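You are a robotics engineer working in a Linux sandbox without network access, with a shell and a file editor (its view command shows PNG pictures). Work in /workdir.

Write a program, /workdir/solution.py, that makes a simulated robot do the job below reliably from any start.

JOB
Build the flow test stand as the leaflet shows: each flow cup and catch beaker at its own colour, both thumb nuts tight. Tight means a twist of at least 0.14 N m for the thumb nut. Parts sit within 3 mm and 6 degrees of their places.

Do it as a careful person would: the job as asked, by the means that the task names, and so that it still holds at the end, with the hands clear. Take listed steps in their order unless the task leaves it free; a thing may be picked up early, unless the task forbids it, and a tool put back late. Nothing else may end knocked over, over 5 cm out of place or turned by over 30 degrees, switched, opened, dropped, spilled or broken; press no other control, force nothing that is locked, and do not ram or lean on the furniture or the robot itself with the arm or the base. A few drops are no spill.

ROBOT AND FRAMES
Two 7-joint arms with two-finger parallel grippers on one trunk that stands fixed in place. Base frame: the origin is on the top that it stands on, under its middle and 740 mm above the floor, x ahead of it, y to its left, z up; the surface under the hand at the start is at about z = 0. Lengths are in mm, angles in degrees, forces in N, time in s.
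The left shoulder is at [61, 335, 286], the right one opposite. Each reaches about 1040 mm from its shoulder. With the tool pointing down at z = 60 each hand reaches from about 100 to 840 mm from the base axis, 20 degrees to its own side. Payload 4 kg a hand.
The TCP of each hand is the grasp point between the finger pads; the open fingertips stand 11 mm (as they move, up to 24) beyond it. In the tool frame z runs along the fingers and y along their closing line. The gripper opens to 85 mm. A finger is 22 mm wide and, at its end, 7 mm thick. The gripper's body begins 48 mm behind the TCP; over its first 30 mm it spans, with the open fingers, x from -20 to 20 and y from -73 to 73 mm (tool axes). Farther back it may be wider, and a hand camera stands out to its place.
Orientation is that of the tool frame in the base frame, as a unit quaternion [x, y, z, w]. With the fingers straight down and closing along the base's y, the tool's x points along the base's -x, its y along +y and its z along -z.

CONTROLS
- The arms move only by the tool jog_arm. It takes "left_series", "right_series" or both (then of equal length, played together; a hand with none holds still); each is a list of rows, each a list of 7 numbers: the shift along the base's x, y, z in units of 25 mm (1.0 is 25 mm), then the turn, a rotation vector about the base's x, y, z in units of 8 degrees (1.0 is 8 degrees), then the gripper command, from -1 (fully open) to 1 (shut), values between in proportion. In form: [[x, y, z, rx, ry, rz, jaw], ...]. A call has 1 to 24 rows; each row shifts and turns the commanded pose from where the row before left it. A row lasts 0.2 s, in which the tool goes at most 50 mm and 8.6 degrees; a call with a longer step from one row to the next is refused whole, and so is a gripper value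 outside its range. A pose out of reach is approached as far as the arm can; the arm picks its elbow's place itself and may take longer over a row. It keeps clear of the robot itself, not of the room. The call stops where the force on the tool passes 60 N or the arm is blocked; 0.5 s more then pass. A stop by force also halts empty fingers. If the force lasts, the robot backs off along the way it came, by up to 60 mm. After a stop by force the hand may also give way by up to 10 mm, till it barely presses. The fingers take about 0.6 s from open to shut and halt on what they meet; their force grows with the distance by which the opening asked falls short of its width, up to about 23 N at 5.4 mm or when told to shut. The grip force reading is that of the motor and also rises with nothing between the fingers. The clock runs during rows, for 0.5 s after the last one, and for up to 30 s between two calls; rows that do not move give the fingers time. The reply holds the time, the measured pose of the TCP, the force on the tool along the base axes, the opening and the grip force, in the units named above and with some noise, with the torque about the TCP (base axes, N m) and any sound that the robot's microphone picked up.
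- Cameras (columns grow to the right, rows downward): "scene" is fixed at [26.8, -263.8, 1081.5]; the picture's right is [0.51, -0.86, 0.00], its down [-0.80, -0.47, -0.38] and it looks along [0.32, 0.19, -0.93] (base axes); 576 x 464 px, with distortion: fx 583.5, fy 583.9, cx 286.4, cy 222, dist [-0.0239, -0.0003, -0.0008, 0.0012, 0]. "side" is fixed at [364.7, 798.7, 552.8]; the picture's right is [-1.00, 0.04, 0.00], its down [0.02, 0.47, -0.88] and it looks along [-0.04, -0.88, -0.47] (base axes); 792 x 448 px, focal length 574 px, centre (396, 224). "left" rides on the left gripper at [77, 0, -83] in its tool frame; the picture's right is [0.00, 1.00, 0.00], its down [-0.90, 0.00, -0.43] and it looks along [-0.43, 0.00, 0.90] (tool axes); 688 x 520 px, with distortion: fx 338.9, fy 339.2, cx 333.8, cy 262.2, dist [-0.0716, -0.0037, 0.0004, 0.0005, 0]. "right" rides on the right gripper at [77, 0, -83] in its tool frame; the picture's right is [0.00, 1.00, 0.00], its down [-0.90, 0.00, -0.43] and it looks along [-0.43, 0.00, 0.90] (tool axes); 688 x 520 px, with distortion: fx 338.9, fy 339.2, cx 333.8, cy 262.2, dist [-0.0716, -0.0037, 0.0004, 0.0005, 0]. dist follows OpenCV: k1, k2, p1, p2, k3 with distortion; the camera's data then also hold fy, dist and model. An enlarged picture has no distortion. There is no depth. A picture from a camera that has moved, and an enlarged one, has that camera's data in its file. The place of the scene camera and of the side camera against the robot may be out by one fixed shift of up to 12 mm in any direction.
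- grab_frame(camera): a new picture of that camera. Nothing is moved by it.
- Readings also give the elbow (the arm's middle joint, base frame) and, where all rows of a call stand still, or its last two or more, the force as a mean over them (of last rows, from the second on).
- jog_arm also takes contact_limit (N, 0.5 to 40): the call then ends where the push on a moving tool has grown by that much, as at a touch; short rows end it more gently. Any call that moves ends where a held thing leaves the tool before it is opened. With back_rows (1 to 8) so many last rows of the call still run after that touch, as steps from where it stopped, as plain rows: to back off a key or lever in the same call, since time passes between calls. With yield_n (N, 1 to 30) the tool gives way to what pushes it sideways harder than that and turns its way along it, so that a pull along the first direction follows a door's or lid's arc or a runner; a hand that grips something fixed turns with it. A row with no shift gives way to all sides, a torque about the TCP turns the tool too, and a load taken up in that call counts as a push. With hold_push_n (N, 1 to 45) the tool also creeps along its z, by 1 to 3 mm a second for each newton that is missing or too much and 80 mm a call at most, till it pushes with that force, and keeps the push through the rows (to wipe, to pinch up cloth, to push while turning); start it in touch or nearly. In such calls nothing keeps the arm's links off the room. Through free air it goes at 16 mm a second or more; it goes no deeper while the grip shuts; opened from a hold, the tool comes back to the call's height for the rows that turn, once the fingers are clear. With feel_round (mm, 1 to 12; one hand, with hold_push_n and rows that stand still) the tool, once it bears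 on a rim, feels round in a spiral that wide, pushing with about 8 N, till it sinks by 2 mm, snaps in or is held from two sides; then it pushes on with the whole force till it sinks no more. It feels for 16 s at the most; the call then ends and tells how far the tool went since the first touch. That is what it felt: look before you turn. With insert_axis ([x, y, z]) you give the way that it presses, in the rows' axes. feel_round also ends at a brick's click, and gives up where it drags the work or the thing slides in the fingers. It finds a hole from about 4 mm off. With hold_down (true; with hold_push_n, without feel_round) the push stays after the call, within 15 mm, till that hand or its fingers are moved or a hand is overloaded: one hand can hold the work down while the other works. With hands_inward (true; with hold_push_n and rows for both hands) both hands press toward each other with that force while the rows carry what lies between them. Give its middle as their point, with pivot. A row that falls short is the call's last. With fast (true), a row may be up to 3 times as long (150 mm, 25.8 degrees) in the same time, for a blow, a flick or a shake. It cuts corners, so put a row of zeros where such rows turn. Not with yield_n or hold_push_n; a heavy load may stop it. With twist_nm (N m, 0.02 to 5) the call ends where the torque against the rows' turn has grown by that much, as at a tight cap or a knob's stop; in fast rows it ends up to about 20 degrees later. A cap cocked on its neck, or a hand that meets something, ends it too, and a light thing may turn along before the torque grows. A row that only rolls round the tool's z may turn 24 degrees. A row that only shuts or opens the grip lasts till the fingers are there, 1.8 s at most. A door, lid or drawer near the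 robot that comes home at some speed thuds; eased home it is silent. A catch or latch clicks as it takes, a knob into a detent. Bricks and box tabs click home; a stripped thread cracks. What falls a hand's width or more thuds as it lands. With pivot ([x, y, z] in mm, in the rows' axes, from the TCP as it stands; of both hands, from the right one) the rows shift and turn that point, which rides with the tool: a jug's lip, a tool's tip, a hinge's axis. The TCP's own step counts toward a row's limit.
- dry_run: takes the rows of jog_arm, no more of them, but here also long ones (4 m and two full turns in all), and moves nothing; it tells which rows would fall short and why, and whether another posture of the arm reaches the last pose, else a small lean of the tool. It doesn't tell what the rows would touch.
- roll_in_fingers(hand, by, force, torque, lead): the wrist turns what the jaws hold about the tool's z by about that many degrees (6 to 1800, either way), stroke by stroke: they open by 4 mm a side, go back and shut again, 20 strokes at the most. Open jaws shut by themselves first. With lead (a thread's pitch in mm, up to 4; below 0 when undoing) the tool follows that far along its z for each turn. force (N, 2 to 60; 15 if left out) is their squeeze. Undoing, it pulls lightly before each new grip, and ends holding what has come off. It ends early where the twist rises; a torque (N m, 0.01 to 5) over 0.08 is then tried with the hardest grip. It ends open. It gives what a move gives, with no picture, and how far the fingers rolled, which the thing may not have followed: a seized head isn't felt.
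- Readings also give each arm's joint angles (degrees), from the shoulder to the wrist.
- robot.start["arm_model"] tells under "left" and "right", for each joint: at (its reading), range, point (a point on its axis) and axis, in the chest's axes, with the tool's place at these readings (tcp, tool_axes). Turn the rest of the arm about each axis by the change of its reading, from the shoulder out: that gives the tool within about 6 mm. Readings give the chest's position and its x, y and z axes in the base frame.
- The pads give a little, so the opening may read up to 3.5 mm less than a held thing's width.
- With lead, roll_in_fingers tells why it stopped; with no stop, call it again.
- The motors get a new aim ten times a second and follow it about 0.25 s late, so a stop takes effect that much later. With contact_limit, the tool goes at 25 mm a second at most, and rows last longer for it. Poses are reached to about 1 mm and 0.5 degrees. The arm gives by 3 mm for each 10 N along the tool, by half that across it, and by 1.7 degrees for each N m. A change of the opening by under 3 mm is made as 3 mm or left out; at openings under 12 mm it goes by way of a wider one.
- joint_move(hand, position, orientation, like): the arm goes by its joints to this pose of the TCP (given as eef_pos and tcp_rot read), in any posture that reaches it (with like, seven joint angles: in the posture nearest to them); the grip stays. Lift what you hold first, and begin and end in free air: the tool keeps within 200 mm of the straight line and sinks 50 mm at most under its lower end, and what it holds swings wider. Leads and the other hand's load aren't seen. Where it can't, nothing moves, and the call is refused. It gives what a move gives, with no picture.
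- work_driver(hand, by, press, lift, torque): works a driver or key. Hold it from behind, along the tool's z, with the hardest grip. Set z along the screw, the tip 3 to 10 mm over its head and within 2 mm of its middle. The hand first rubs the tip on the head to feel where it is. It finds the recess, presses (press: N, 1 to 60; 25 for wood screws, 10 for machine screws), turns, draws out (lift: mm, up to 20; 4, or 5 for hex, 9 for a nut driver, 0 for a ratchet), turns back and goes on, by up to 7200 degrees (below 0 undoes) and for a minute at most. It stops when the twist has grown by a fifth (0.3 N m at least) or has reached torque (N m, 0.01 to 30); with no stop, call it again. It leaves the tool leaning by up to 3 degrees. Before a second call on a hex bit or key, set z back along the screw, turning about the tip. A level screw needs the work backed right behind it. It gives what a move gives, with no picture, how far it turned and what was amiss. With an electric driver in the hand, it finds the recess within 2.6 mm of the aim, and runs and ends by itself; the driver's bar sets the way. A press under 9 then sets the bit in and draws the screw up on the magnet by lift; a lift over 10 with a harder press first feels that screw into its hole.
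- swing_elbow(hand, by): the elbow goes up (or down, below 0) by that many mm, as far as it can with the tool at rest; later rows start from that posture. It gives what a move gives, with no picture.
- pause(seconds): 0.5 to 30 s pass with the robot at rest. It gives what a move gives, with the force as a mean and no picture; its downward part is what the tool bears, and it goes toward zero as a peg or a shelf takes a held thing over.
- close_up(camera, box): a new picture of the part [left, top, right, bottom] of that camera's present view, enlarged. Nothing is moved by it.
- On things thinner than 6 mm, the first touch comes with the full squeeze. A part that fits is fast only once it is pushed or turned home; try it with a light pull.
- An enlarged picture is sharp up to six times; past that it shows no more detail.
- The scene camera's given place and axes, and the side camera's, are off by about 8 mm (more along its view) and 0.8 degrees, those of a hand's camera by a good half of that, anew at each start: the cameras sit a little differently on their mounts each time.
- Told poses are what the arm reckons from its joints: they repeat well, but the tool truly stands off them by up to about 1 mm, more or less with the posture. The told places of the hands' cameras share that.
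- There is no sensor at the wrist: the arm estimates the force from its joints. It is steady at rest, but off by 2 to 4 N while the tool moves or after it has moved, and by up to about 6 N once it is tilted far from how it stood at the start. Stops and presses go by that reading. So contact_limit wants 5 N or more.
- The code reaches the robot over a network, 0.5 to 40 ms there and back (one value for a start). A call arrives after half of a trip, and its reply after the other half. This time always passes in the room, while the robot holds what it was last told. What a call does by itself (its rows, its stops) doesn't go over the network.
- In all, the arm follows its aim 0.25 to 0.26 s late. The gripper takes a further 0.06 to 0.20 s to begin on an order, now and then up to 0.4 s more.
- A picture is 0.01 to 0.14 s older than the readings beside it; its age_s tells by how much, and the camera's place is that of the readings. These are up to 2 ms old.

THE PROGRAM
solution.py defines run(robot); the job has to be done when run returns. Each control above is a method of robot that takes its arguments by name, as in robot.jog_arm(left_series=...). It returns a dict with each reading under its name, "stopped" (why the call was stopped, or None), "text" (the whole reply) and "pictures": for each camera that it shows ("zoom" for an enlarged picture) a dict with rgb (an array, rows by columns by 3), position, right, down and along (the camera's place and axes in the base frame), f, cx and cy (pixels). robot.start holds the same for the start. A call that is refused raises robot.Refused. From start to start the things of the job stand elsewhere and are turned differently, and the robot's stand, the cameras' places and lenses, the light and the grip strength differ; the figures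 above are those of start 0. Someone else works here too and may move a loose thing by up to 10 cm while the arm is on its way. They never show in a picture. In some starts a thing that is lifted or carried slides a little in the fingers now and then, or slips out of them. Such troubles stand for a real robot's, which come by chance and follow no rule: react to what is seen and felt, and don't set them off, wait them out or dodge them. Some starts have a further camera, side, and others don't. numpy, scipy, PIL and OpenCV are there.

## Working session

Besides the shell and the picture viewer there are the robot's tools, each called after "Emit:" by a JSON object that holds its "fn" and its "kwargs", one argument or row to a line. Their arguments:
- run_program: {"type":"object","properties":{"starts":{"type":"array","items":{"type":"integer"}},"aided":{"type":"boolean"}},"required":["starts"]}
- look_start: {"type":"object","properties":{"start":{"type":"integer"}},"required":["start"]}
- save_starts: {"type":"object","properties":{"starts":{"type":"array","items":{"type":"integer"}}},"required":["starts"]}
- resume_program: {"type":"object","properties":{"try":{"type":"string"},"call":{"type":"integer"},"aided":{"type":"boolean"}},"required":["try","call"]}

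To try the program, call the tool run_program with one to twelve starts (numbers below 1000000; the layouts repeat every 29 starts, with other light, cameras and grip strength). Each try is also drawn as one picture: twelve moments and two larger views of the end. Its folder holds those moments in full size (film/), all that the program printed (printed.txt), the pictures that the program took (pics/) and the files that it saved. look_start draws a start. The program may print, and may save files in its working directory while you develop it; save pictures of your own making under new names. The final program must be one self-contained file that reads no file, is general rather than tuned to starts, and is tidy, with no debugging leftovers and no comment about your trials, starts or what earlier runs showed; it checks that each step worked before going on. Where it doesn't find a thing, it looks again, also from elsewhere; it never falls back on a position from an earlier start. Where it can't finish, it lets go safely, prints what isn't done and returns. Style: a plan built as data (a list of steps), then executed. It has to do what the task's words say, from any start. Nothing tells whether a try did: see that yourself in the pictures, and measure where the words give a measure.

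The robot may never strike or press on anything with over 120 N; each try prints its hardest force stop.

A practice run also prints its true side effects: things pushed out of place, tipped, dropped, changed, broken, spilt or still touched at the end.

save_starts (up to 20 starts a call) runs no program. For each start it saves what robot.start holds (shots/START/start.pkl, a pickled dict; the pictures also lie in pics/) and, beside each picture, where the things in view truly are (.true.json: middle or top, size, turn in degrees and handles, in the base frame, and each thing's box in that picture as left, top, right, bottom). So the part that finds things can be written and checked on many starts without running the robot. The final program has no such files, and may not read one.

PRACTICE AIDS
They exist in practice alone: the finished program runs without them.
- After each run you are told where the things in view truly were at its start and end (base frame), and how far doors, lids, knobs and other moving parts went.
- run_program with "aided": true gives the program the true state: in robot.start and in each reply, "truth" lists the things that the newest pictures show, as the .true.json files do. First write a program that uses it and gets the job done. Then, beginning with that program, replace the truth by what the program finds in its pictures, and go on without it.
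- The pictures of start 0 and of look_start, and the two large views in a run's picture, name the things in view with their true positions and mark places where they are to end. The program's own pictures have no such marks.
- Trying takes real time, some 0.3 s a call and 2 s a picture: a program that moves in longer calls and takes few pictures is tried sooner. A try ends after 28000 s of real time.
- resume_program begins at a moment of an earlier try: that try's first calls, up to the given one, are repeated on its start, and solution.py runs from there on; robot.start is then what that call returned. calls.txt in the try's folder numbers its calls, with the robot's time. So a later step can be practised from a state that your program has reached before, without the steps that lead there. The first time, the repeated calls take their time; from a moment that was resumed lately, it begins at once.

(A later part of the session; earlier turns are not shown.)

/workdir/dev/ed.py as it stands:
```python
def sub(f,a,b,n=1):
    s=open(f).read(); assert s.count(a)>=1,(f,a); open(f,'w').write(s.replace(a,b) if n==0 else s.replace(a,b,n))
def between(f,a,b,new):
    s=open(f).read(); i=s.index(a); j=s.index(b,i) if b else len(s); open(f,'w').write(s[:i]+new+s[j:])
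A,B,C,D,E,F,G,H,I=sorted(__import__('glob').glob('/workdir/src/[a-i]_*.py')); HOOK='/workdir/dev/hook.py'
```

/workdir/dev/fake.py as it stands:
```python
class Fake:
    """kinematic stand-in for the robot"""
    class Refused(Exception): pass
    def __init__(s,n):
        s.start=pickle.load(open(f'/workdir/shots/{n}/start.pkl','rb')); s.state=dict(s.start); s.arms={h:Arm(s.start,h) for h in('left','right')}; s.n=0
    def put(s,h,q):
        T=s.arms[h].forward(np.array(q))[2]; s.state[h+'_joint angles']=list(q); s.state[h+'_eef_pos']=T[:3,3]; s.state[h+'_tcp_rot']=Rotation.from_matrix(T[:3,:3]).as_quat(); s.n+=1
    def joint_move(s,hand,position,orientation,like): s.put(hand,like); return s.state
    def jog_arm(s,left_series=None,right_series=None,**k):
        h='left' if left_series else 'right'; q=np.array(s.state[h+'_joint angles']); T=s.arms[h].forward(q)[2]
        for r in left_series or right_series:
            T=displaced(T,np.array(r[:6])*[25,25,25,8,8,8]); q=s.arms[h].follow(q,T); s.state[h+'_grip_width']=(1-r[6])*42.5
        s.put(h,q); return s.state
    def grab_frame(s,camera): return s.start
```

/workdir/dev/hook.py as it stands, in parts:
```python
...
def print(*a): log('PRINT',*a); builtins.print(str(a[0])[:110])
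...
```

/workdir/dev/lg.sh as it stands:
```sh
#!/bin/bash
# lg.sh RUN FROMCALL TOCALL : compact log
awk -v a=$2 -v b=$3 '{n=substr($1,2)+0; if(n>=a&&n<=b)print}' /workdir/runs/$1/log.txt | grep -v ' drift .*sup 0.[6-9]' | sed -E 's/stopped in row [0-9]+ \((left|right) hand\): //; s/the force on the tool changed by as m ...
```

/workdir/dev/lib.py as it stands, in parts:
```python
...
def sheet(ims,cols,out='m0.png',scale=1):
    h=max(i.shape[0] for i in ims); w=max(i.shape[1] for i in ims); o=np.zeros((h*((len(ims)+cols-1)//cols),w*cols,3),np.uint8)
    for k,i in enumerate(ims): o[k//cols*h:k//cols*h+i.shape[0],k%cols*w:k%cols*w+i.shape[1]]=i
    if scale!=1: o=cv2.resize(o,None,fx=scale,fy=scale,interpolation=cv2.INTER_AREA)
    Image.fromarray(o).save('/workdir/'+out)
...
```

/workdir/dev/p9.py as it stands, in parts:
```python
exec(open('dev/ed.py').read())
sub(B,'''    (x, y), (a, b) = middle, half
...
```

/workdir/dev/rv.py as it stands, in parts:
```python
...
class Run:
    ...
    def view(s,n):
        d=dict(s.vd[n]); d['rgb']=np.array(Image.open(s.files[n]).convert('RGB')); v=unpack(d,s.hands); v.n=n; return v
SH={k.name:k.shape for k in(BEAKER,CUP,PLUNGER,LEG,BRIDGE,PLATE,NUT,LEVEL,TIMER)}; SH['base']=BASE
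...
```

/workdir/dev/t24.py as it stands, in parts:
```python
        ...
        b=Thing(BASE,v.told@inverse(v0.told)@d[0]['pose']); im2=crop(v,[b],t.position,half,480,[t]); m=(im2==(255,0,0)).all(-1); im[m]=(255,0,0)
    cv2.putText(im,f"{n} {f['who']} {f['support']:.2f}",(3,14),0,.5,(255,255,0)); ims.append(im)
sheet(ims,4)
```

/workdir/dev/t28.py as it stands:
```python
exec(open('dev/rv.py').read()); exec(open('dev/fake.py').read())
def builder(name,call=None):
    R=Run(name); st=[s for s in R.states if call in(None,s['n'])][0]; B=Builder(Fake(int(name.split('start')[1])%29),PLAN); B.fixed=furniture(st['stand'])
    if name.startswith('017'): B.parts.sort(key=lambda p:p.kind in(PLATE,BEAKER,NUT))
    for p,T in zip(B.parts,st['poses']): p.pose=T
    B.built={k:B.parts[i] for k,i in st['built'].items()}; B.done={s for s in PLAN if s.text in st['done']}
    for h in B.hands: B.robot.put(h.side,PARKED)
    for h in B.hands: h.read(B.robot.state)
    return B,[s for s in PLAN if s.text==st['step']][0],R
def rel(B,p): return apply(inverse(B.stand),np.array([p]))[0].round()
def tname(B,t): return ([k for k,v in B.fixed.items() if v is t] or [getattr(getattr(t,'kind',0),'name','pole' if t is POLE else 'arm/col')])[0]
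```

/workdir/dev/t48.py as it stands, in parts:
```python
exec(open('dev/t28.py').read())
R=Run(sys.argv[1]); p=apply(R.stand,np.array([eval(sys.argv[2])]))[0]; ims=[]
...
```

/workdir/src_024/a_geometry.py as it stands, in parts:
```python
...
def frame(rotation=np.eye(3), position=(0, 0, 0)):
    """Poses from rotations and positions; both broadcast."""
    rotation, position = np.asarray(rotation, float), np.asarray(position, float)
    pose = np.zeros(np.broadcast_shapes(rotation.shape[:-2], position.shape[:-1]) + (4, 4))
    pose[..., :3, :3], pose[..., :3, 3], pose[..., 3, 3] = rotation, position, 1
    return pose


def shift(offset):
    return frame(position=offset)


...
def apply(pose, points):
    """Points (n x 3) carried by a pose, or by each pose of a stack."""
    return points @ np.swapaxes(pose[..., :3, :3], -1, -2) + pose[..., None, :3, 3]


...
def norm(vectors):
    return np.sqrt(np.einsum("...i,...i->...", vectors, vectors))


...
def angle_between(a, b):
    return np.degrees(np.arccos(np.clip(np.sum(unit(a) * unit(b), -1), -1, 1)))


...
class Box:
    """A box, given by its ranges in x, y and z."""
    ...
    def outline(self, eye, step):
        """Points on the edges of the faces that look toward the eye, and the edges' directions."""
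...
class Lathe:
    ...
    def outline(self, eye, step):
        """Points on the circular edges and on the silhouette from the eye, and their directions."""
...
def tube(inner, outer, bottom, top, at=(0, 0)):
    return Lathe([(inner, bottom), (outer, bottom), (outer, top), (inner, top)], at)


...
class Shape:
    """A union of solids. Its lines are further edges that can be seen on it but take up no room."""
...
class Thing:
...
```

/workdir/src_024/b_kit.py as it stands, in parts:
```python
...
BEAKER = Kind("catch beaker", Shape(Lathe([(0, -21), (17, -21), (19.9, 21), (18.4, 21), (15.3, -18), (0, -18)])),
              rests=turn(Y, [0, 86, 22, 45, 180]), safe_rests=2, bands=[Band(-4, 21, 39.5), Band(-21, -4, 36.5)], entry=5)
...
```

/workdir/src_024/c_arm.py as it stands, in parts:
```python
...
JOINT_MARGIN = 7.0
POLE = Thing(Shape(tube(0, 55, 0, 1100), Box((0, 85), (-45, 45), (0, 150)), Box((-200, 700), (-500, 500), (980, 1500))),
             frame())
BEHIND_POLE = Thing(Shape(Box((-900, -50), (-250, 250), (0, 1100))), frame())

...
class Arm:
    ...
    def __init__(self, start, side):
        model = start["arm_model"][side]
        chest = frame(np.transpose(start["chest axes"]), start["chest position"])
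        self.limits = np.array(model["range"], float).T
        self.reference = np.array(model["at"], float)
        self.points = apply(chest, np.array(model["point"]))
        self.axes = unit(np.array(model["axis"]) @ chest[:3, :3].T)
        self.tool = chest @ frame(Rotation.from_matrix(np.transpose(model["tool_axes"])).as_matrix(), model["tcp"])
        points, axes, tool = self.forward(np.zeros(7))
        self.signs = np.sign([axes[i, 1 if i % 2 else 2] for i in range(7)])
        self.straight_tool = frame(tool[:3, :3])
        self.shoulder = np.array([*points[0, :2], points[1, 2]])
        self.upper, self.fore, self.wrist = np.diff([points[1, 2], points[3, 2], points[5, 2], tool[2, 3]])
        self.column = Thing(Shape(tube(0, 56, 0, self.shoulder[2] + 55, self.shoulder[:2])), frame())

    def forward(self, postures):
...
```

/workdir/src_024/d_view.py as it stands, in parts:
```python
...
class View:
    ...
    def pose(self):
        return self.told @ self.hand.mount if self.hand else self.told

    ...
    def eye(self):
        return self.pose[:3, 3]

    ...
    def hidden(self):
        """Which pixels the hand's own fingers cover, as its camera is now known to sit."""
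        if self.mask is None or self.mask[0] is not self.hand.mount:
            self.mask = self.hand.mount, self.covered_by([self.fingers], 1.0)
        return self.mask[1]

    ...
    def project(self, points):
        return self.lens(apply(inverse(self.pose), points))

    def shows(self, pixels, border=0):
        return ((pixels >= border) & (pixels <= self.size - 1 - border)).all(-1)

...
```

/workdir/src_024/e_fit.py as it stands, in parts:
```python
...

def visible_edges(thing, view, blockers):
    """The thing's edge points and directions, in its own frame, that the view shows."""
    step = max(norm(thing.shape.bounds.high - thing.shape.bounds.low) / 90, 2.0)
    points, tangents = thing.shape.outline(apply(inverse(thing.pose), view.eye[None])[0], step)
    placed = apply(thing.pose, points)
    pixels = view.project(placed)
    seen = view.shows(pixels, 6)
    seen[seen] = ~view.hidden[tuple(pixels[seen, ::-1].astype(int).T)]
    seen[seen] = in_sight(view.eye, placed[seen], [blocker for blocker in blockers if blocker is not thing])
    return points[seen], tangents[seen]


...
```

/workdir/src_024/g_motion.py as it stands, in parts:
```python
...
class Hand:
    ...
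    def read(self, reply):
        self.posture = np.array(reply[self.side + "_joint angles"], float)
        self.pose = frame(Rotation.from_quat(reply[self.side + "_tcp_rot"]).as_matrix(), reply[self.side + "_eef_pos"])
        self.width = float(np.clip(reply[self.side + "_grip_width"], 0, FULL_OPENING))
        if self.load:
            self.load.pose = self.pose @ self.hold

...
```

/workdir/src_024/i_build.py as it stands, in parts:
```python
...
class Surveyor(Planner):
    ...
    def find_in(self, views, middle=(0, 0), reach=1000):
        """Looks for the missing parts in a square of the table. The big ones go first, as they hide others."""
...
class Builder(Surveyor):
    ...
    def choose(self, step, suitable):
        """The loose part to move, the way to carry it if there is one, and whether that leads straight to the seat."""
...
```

View /workdir/m0.png

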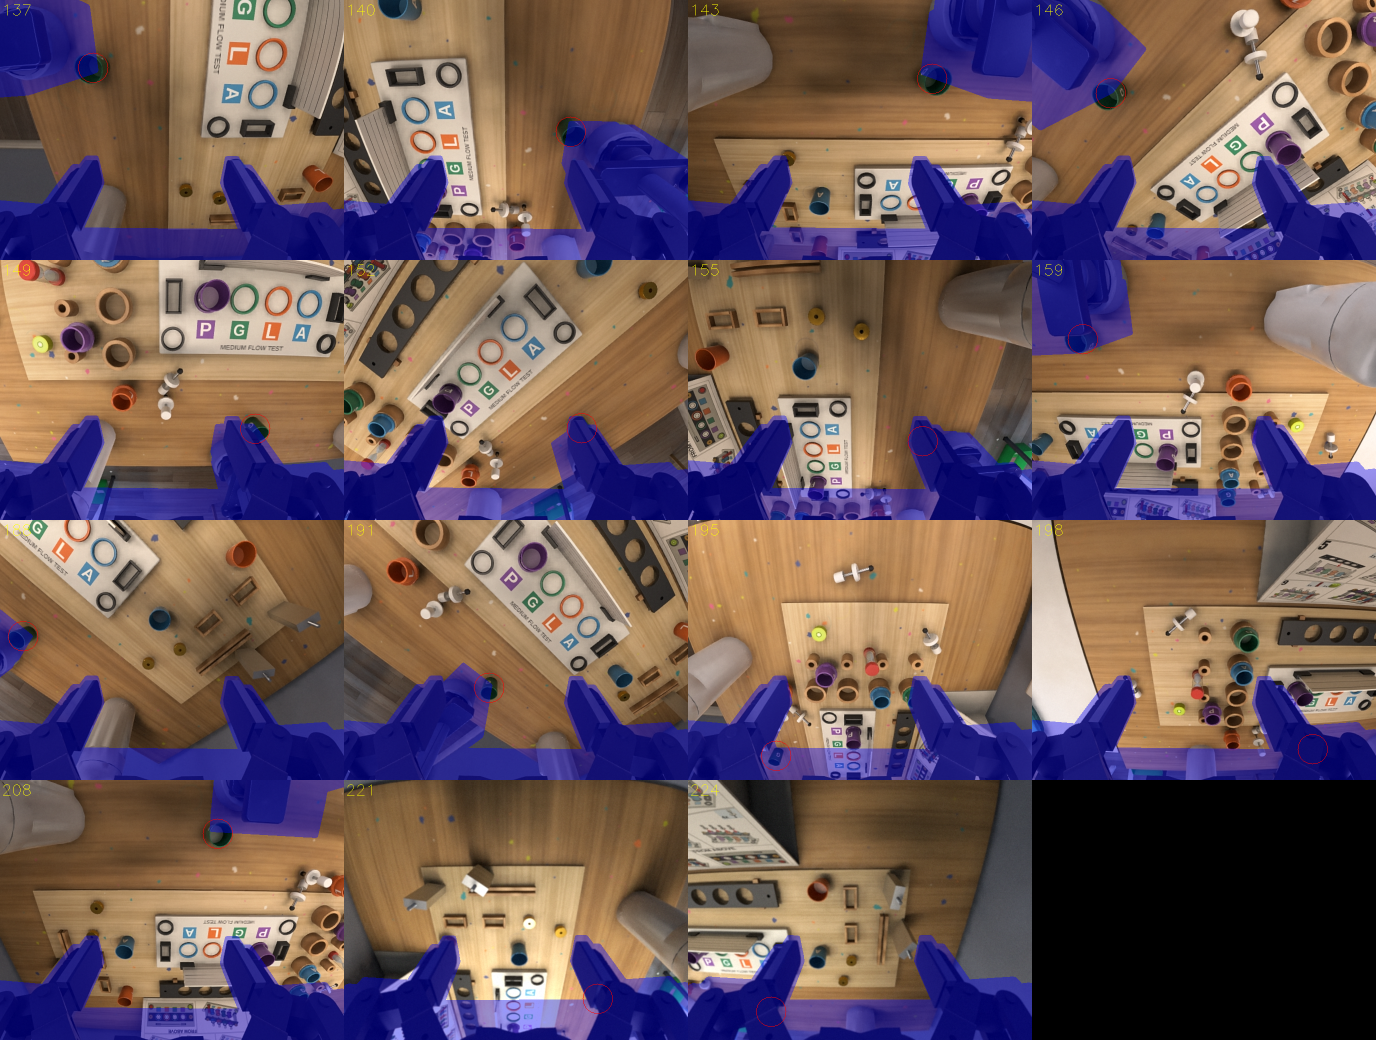

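```bash
cd /workdir && cat > dev/t49.py <<'E'
exec(open('dev/t28.py').read())
def draw(v,solids,size=450,half=130):
    c=np.array([20,0,70.]); u=v.project(c[None])[0]; r=half*v.focal[0]/((c-v.eye)@v.pose[:3,2]); k=size/2/r
    M=np.array([[k,0,size/2-k*u[0]],[0,k,size/2-k*u[1]]]); im=cv2.warpAffine(v.rgb,M,(size,size),flags=cv2.INTER_CUBIC); im=(255*(im/255.)**.55).astype(np.uint8)
    for s,col in zip(solids,[(255,0,0),(0,255,0),(0,255,255),(255,255,0),(255,0,255)]):
        p,_=Shape(s).outline(v.eye,2)
        for x,y in np.rint(v.project(p)*k+M[:,2]).astype(int):
            if 0<=x<size and 0<=y<size: im[y,x]=col
    cv2.putText(im,str(v.n)+str(v.eye.round()),(2,12),0,.45,(255,255,0)); return im
solids=eval(sys.argv[1])
R=Run('024_start153'); Q=Run('023_start118')
sheet([draw(R.view(n),solids) for n in(137,140,143,146,208)]+[draw(Q.view(466),solids)],3)
E
python3 dev/t49.py "[tube(0,55,0,40),Box((0,85),(-45,45),(0,150))]"
```

```text
(no output)
```

View /workdir/m0.png

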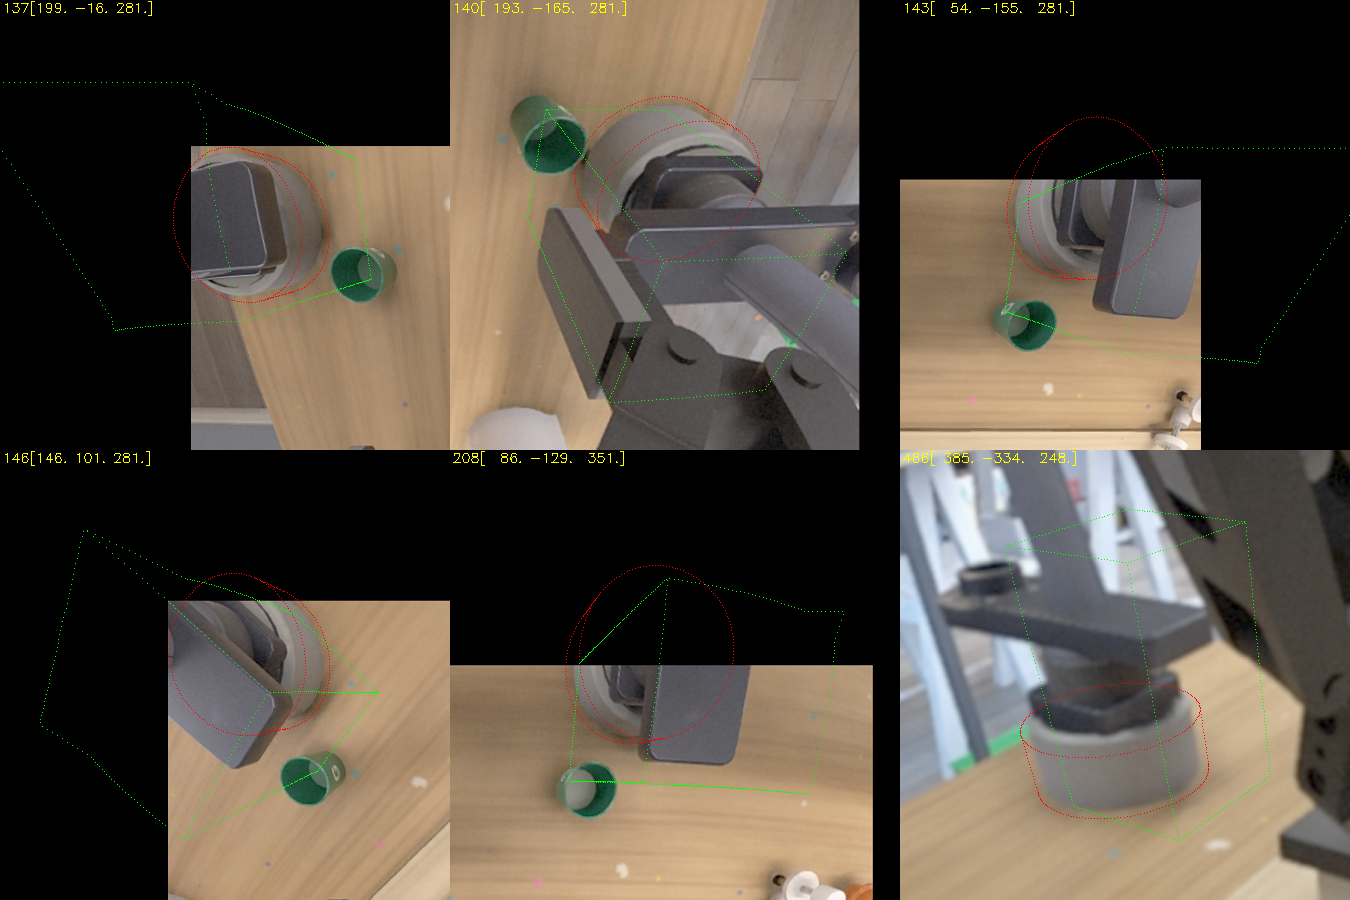

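```bash
cd /workdir && python3 dev/t49.py "[tube(0,51,0,40),Box((-85,68),(-22,22),(96,112)),Box((-30,30),(-30,30),(40,60)),Box((-28,8),(-12,12),(112,200))]"
```

```text
(no output)
```

View /workdir/m0.png

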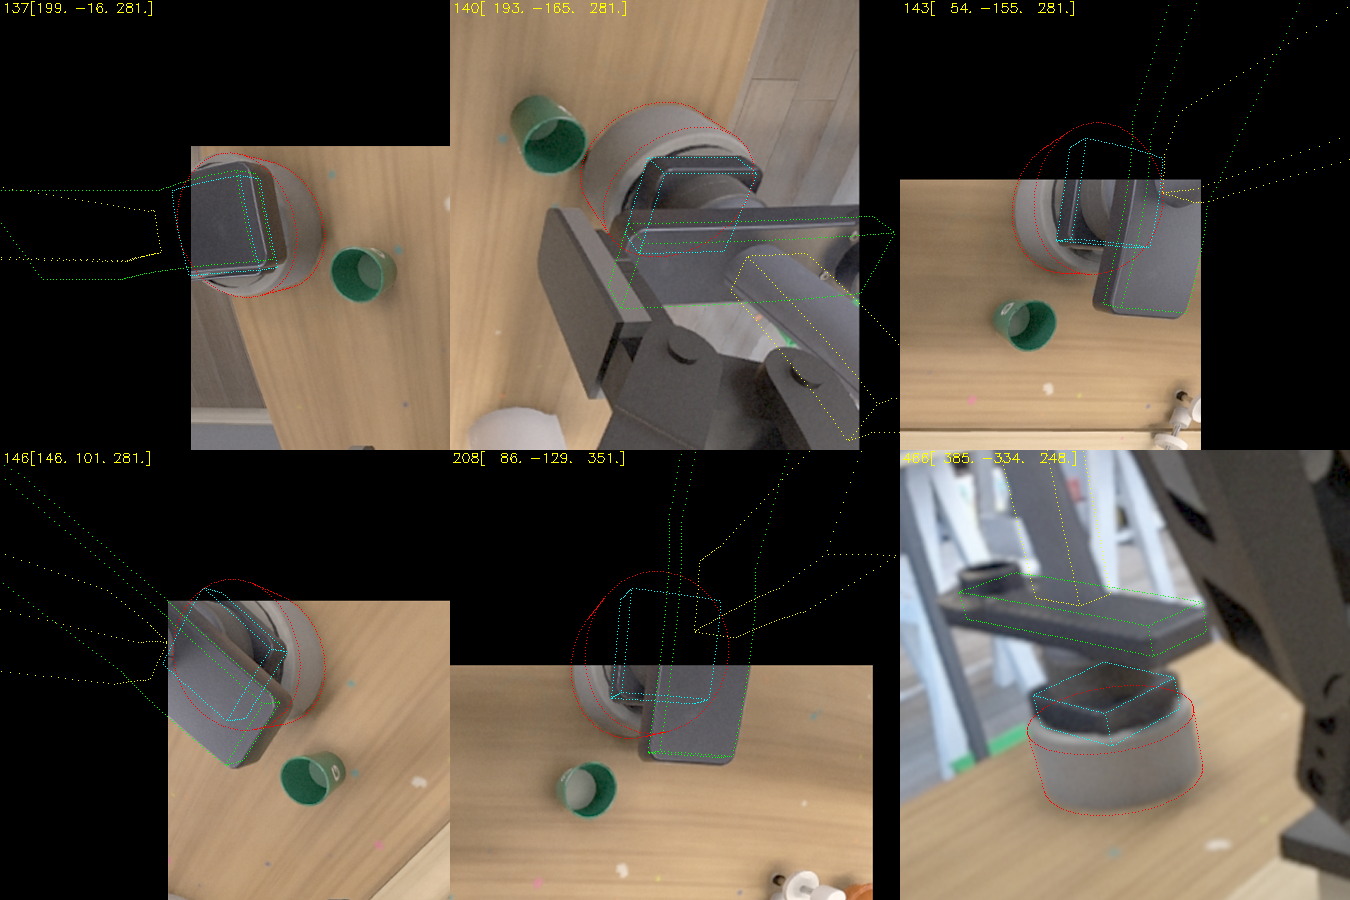

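```bash
cd /workdir && cat > dev/t50.py <<'E'
exec(open('dev/t28.py').read())
def draw(v,solids,c,size=340,half=120):
    u=v.project(c[None])[0]; r=half*v.focal[0]/((c-v.eye)@v.pose[:3,2]); k=size/2/r
    M=np.array([[k,0,size/2-k*u[0]],[0,k,size/2-k*u[1]]]); im=cv2.warpAffine(v.rgb,M,(size,size),flags=cv2.INTER_CUBIC); im=(255*(im/255.)**.55).astype(np.uint8)
    for s,col in zip(solids,[(255,0,0),(0,255,0),(0,255,255),(255,255,0),(255,0,255)]):
        p,_=Shape(s).outline(v.eye,2)
        for x,y in np.rint(v.project(p)*k+M[:,2]).astype(int):
            if 0<=x<size and 0<=y<size: im[y,x]=col
    cv2.putText(im,str(v.n)+str(v.eye.round()),(2,12),0,.45,(255,255,0)); return im
ims=[]
for name in('024_start147','024_start160','024_start157','022_start76'):
    B,_,R=builder(name); vs=[R.view(n) for n in sorted(R.vd)[:60]]
    def best(c):
        ok=[v for v in vs if v.shows(v.project(c[None])[0],40) and not v.hidden[tuple(v.project(c[None])[0].astype(int)[::-1])]]
        return min(ok,key=lambda v:norm(v.eye-c)) if ok else None
    c=np.array([20,0,60.]); v=best(c)
    if v: ims.append(draw(v,[tube(0,53,0,42),Box((-100,75),(-28,28),(86,112))],c))
    for h in B.hands:
        s=h.arm.shoulder; c=np.array([*s[:2],40.]); v=best(c); print(name,s)
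        if v: ims.append(draw(v,[tube(0,56,0,150,s[:2]),tube(0,46,0,1,s[:2])],c))
sheet(ims,4)
E
python3 dev/t50.py
```

```text
024_start147 [  60.23 -329.98  285.8 ]
024_start147 [ 59.97 330.02 285.8 ]
024_start160 [  60.23 -329.88  285.8 ]
024_start160 [ 59.97 330.12 285.8 ]
024_start157 [  60.23 -329.88  285.8 ]
024_start157 [ 59.97 330.12 285.8 ]
022_start76 [  60.1 -330.   285.9]
022_start76 [ 60.1 330.  285.9]
```

View /workdir/m0.png

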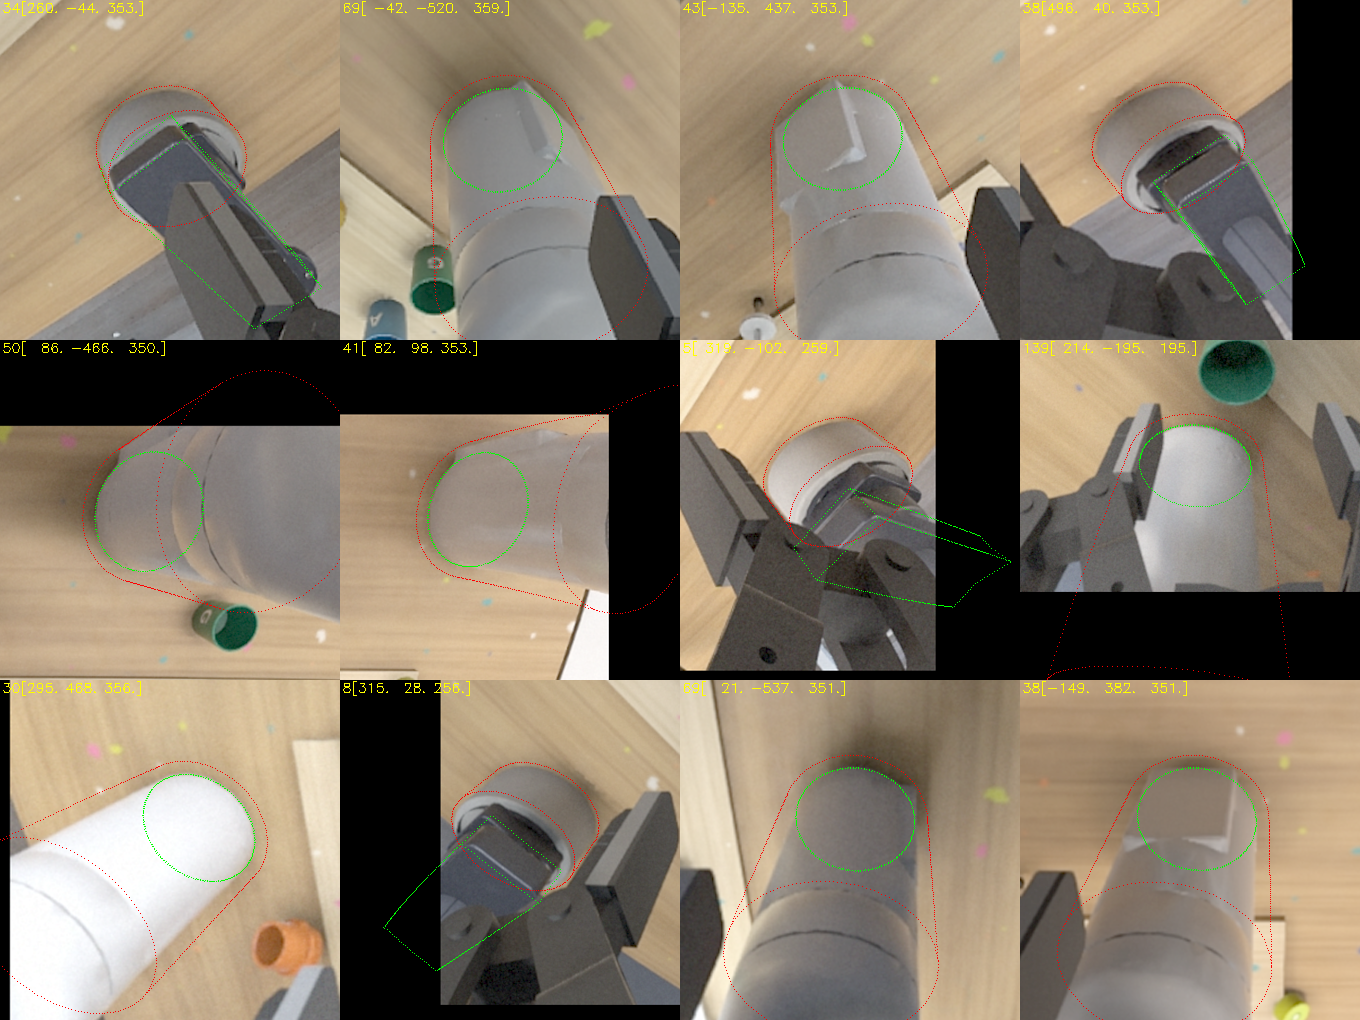

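```bash
cd /workdir && cat > dev/p10.py <<'EE'
exec(open('dev/ed.py').read())
between(C,'POLE = Thing','BEHIND_POLE','''POLE = Thing(Shape(tube(0, 53, 0, 42), tube(0, 42, 42, 170), Box((-100, 75), (-28, 28), (86, 112)), tube(0, 55, 170, 1100),
                   Box((-200, 700), (-500, 500), (980, 1500))), frame())
''')
sub(C,'''        self.column = Thing(Shape(tube(0, 56, 0, self.shoulder[2] + 55, self.shoulder[:2])), frame())
''','''        self.column = Thing(Shape(tube(0, 48, 0, 170), Box((-54, 0), (-32, 32), (0, 110)),
                                  tube(0, 56, 170, self.shoulder[2] + 55)), shift(self.shoulder * [1, 1, 0]))
''')
EE
python3 dev/p10.py; cat > dev/t51.py <<'E'
exec(open('dev/t28.py').read())
B,step,R=builder('024_start153',134)
for f in R.finds[1:4]:
    for p in B.parts:
        if p.kind is BEAKER and p.colour=='green': p.pose=None; q=p
    B.find_in([R.view(n) for n in f['views']],*f['args']); print(f['views'],None if q.pose is None else rel(B,q.position))
t0=time.time(); p,c,d=B.choose(step,[q]); print(d,c.hand.side,c.cost,angle_between(c.pick.tool[:3,2],-Z),time.time()-t0)
E
python3 dev/t51.py; dev/lg.sh 024_start153 1300 1700 170 | grep -v -E ' firm|against' | grep -A45 'STEP plunger into the blue' | head -70
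```

```text
[137, 140, 143, 146] [-256.  -48.   21.]
[137, 140, 143, 146, 149, 152, 155, 159] [-256.  -48.   21.]
[182, 188, 191, 195, 198, 201, 204, 208, 211, 215, 221, 224] [-256.  -48.   21.]
True left 2.272143252250165 14.999999999999945 1.3754594326019287
[1347 3122s] ==== STEP plunger into the blue cup rss 398 cpu 698
[1347 3122s] plan 88.8s right RELAY cost 8.1 at [-141.8 143.7 23.9] tilt 114 slant 9/6 w 31 open 53.0 way 1 to [119.8 -0.2 39.4]
[1354 3165s] confirm plunger 1v sup 0.62 n 217 [0.1 -0.9 0. -0. -0. 0.1]
[1354 3165s] confirm plunger 1v sup 0.68 n 224 [0.7 -0.5 0. 0. 0. -0.1]
[1354 3165s] confirm plunger 1v sup 0.64 n 222 [-1.3 0.8 -0. -0. -0. -0.]
[1354 3165s] confirm plunger 1v sup 0.42 n 149 [-0.1 0.1 -0. 0. -0. 0.]
[1354 3165s] confirm plunger 1v sup 0.50 n 168 [0.6 -0.3 -0. -0. -0. 0.1]
[1359 3176s] reached True 30.7
[1363 3182s] slid plunger 1v sup 0.66 n 183 [-0.4 -0.6 -0.6 0. 0.5 -0.1]
[1365 3185s] lowered -0.1 off [0.22 0.05]
[1369 3190s] confirm plunger 1v sup 0.66 n 226 [0.1 0.1 -0. -0. 0. 0.]
[1369 3190s] confirm plunger 1v sup 0.66 n 226 [0.1 0.1 -0. -0. 0. 0.]
[1369 3190s] confirm plunger 1v sup 0.65 n 226 [0.1 0.1 -0. -0. 0. 0.]
[1369 3190s] confirm plunger 1v sup 0.48 n 216 [-0.1 0. -0. -0. 0. -0.]
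[1369 3190s] confirm plunger 1v sup 0.32 n 127 [0.1 0.1 -0. 0. 0. -0.]
[1369 3190s] plan 5.1s right direct cost 7.2 at [120.6 0.5 24.8] tilt 99 slant 24/75 w 18 open 40.0 way 1 to [9.7 -101.8 177.9]
[1373 3208s] confirm plunger 1v sup 0.67 n 213 [-0.7 0.7 -0. -0. 0. 0.1]
[1373 3208s] confirm plunger 1v sup 0.67 n 212 [0.1 0.1 -0. -0. -0. -0.1]
[1373 3208s] confirm plunger 1v sup 0.67 n 212 [0.1 0. -0. -0. -0. -0.1]
[1373 3208s] confirm plunger 1v sup 0.38 n 217 [0.5 -0.5 -0. 0. 0. -0.3]
[1373 3208s] confirm plunger 1v sup 0.40 n 229 [-0.1 0.1 -0. 0. -0. 0.1]
[1377 3218s] reached True 18.0
[1380 3227s] drift base 1v sup 0.00 n 0 [0. 0. 0. 0. 0. 0.]
[1380 3227s] slid plunger 1v sup 0.73 n 197 [-1.7 -0.6 3.5 0. -2.8 -0.1]
[1380 3227s] refit cup 1v sup 0.93 n 88 [0.2 -0.5 -0. 0. -0. -0.]
[1380 3227s] gauge misfit 88.6 [-0.5 2.4 88.1 -1.2 -0.9 -0.]
[1382 3228s] slid plunger 1v sup 0.76 n 197 [-0.3 -0.1 1.4 0. -3.9 -0.1]
[1382 3228s] refit cup 1v sup 0.69 n 281 [0.2 0.1 0. -0. 0. -0.]
[1382 3228s] gauge misfit 51.0 [-1.2 0.7 50.1 3.2 1.8 0.]
[1384 3230s] slid plunger 1v sup 0.75 n 197 [-0. 0.1 0.2 0. -0.5 -0.]
[1384 3230s] refit cup 1v sup 0.70 n 282 [-0. -0.1 0. 0. 0. 0.]
[1384 3230s] gauge misfit 50.1 [-0.1 0.4 50.1 -0.1 0.2 0.]
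[1389 3240s] jog_arm STOP contact [10.4 -103.7 178.9]
[1389 3240s] lowered 1.4 off [0.01 0.38]
[1390 3240s] slid plunger 1v sup 0.88 n 62 [-2.7 0.1 1.3 0. 5.8 0.]
[1390 3240s] refit cup 1v sup 0.44 n 177 [-0.5 0.4 -0. 0. 0. 0.]
[1390 3240s] gauge misfit 6.1 [-0.5 0.4 3. -5.7 -3. -0.]
[1394 3245s] sits_at plunger 1v sup 0.45 n 110 [0.7 1.1 1.1 0.7 2.8 0.]
[1394 3245s] ==== STEP plunger upright in the blue cup rss 402 cpu 798
[1399 3252s] sits_at plunger 1v sup 0.39 n 105 [-1.1 -0.6 0.1 -2.8 0.7 -0.]
[1399 3252s] PRINT plunger upright in the blue cup: the plunger is not in its cup
[1402 3257s] side view True 0.2s [114.9 -195.2 232.9] [-1.8 27.4 0.1 114.3 -50.8 70.7 13.7]
[1403 3257s] sits_at plate 1v sup 0.83 n 305 [0.8 -0. 0.8 -0.4 -0.1 0.2]
[1403 3257s] sits_at beaker 1v sup 0.76 n 88 [0.1 0.5 0.2 -2.8 -0.6 -0.]
[1403 3257s] sits_at beaker 1v sup 0.73 n 95 [0.6 0.9 -0.2 -1.9 -2.8 0.]
[1403 3257s] sits_at beaker 1v sup 0.64 n 108 [0.7 0.4 -0.2 -2.2 -1.2 -0.]
--
[1421 3291s] ==== STEP plunger into the blue cup rss 402 cpu 801
[1421 3291s] plan 0.3s left direct cost 0.3 at [0.8 -86.2 146.] tilt 0 slant 0/0 w 18 open 40.0 way 1 to [0.8 -86.2 187.6]
[1424 3301s] confirm plunger 1v sup 0.51 n 145 [0. 0. 0. -0. 0. 0.]
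[1424 3301s] confirm plunger 1v sup 0.51 n 145 [0. 0. 0. -0. 0. 0.]
[1424 3301s] confirm plunger 1v sup 0.59 n 46 [-0. -0.1 0. -0. 0. -0.]
[1424 3301s] confirm plunger 1v sup 0.68 n 46 [-0. 0. 0. 0. 0. 0.]
[1424 3301s] confirm plunger 1v sup 0.60 n 45 [0. 0.2 0. -0. 0. -0.]
[1429 3309s] PRINT plunger into the blue cup: the fingers did not close on the plunger
[1429 3309s] ==== STEP plunger into the blue cup rss 402 cpu 803
[1441 3330s] found 4v 1s gr plun NONE
[1457 3375s] found 8v 1s gr plun NONE
[1475 3400s] SEARCH STAND 74s None
[1517 3501s] found 12v 2s gr plun NONE
[1539 3546s] found 17v 3s gr plun NONE
[1563 3596s] found 22v 4s gr plun NONE
[1563 3596s] PRINT plunger into the blue cup: the part is not to be found
[1564 3602s] ==== STEP plunger into the blue cup rss 402 cpu 890
[1583 3640s] SEARCH STAND 74s None
[1630 3749s] found 12v 2s gr plun NONE
[1651 3780s] found 17v 2s gr plun NONE
[1675 3836s] found 22v 3s gr plun NONE
[1675 3836s] PRINT plunger into the blue cup: the part is not to be found
[1675 3836s] ==== STEP plunger into the blue cup rss 402 cpu 973
```

```bash
cd /workdir && cat dev/t31.py; cat > dev/t52.py <<'E'
# t52 RUN half n... : crops with the fits of non-base things (thin overlay) + plain
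exec(open('dev/t28.py').read())
R=Run(sys.argv[1]); half=float(sys.argv[2]); ims=[]; name=sys.argv[3]
for n in map(int,sys.argv[4:]):
    v=R.view(n); fs=[f for f in R.fits if n in f['n'] and f['who']!='firm' and name in f['name']]
    f=fs[0]; v.told=f['told'][f['n'].index(n)]; t=Thing(SH[f['name']],f['pose']); bl=[Thing(SH[a],T) for a,T in f['blockers']]
    size=340; c=t.position; u=v.project(c[None])[0]; r=half*v.focal[0]/((c-v.eye)@v.pose[:3,2]); k=size/2/r
    M=np.array([[k,0,size/2-k*u[0]],[0,k,size/2-k*u[1]]]); im=cv2.warpAffine(v.rgb,M,(size,size),flags=cv2.INTER_CUBIC)
    p,_=visible_edges(t,v,bl)
    for x,y in np.rint(v.project(apply(t.pose,p))*k+M[:,2]).astype(int):
        if 0<=x<size and 0<=y<size: im[y,x:x+2]=(255,0,0)
    cv2.putText(im,f"{n} {f['who']} {f['support']:.2f}",(2,12),0,.45,(255,255,0)); ims.append(im)
sheet(ims,4)
E
dev/lg.sh 024_start153 1403 1421 120 | grep -E 'plunger|PRINT'; python3 dev/t52.py 024_start153 50 plunger 1384 1390 1394 1399 1403 1424; cp m0.png m1.png; dev/lg.sh 024_start157 0 1000 150 | grep -v -E ' firm|against' | grep -A22 -m1 'STEP plunger into the blue'| tail -14;  dev/lg.sh 024_start157 0 1000 150 | grep -A12 -m1 'STEP plunger upright in the blue' | grep -v beaker
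```

```text
exec(open('dev/rv.py').read())
R=Run(sys.argv[1]); name=sys.argv[2]; half=float(sys.argv[3]); ims=[]
for f in R.fits:
    if name in f['name'] and f['who'] in sys.argv[4].split(',') and int(sys.argv[5])<=f['n'][0]<=int(sys.argv[6]):
        v=R.view(f['n'][0]); t=Thing(SH[f['name']],f['pose'])
        im=crop(v,[t] if len(sys.argv)<8 else [],t.position,half,220,col=(255,0,0)); cv2.putText(im,f"{f['n'][0]} {f['who']} {f['support']:.2f} t{angle_between(f['pose'][:3,2],Z):.0f}",(3,14),0,.45,(255,255,0)); ims.append(im)
sheet(ims[:18],6)
[1403 3257s] sits_at plunger 1v sup 0.66 n 105 [0.6 0.8 -0.2 -1.2 -0.2 -0.]
[1403 3257s] sits_at plunger 1v sup 0.71 n 107 [-0.5 0.1 0.1 -1.1 -0.5 0.]
[1403 3257s] sits_at plunger 1v sup 0.86 n 109 [-0.8 0.2 0. -1.2 -0.1 -0.]
[1403 3257s] sits_at plunger 1v sup 0.38 n 106 [0.3 0.2 -0. -0.2 -2.1 0.]
[1409 3268s] sits_at plunger 1v sup 0.44 n 108 [-0.6 0.4 -0.1 0.1 0.8 0.]
[1415 3280s] sits_at plunger 1v sup 0.34 n 104 [0.1 0.1 0. -0.6 0.2 -0.]
[1421 3291s] sits_at plunger 1v sup 0.33 n 102 [1. -0.5 -0.5 -1. -0.5 -0.]
[1421 3291s] ==== STEP plunger into the blue cup rss 402 cpu 801
[806 1972s] lowered 0.0 off [0.78 -0.3]
[810 1976s] confirm plunger 1v sup 0.61 n 219 [0.1 0.5 -0. -0. -0. -0.]
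[810 1976s] confirm plunger 1v sup 0.61 n 219 [0.1 0.5 -0. -0. -0. -0.]
[810 1976s] confirm plunger 1v sup 0.59 n 218 [0.1 0.8 0. -0. -0. -0.]
[810 1976s] confirm plunger 1v sup 0.43 n 206 [0. -0.3 -0. -0. -0. 0.1]
[810 1976s] confirm plunger 1v sup 0.34 n 234 [0.1 -0.1 -0. 0. -0. -0.]
[810 1976s] plan 5.3s left direct cost 6.2 at [238.8 359.9 16.4] tilt 101 slant 56/45 w 18 open 40.0 way 1 to [12.7 -82.8 184.4]
[814 1998s] confirm plunger 1v sup 0.71 n 219 [-0. 0.7 0. 0. 0. 0.]
[818 2007s] reached True 17.7
[822 2019s] slid plunger 1v sup 0.70 n 189 [-1.7 0.3 0.8 -0. 1. 0.]
[822 2019s] refit cup 1v sup 0.72 n 297 [0.1 1.1 0. -0. 0. -0.]
[822 2019s] gauge misfit 87.9 [-1.4 -1.7 87.6 0.1 -1. 0.]
[825 2022s] slid plunger 1v sup 0.67 n 188 [-0.1 0. 0.1 0. -0.1 -0.]
[825 2022s] refit cup 1v sup 0.76 n 284 [-0.3 -0.5 0. 0. 0. -0.]
[833 2035s] ==== STEP plunger upright in the blue cup rss 410 cpu 323
[837 2041s] sits_at plunger 1v sup 0.90 n 98 [2.8 0. -0.5 -2. 1. 0.]
[837 2041s] sits_at plunger 1v sup 0.90 n 98 [2.8 0. -0.5 -2. 1. 0.]
[841 2047s] drift base 1v sup 0.58 n 768 [0.62 0.33 -0.02 0. -0. 0.01]
[841 2047s] sits_at plunger 1v sup 0.77 n 100 [3.8 -0.1 -0.5 -1.6 -0.1 -0.]
[841 2047s] PRINT plunger upright in the blue cup: the plunger is not in its cup
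[846 2058s] side view True 0.2s [164. -59.6 202.5] [20.2 42.4 -1. 82.4 -28. 93. -33.]
[847 2058s] drift base 1v sup 0.53 n 493 [0.39 0.16 -0.13 0. -0. -0.01]
[847 2058s] sits_at plate 1v sup 0.84 n 242 [0.3 0.8 0.4 0.3 0.3 -0.4]
```

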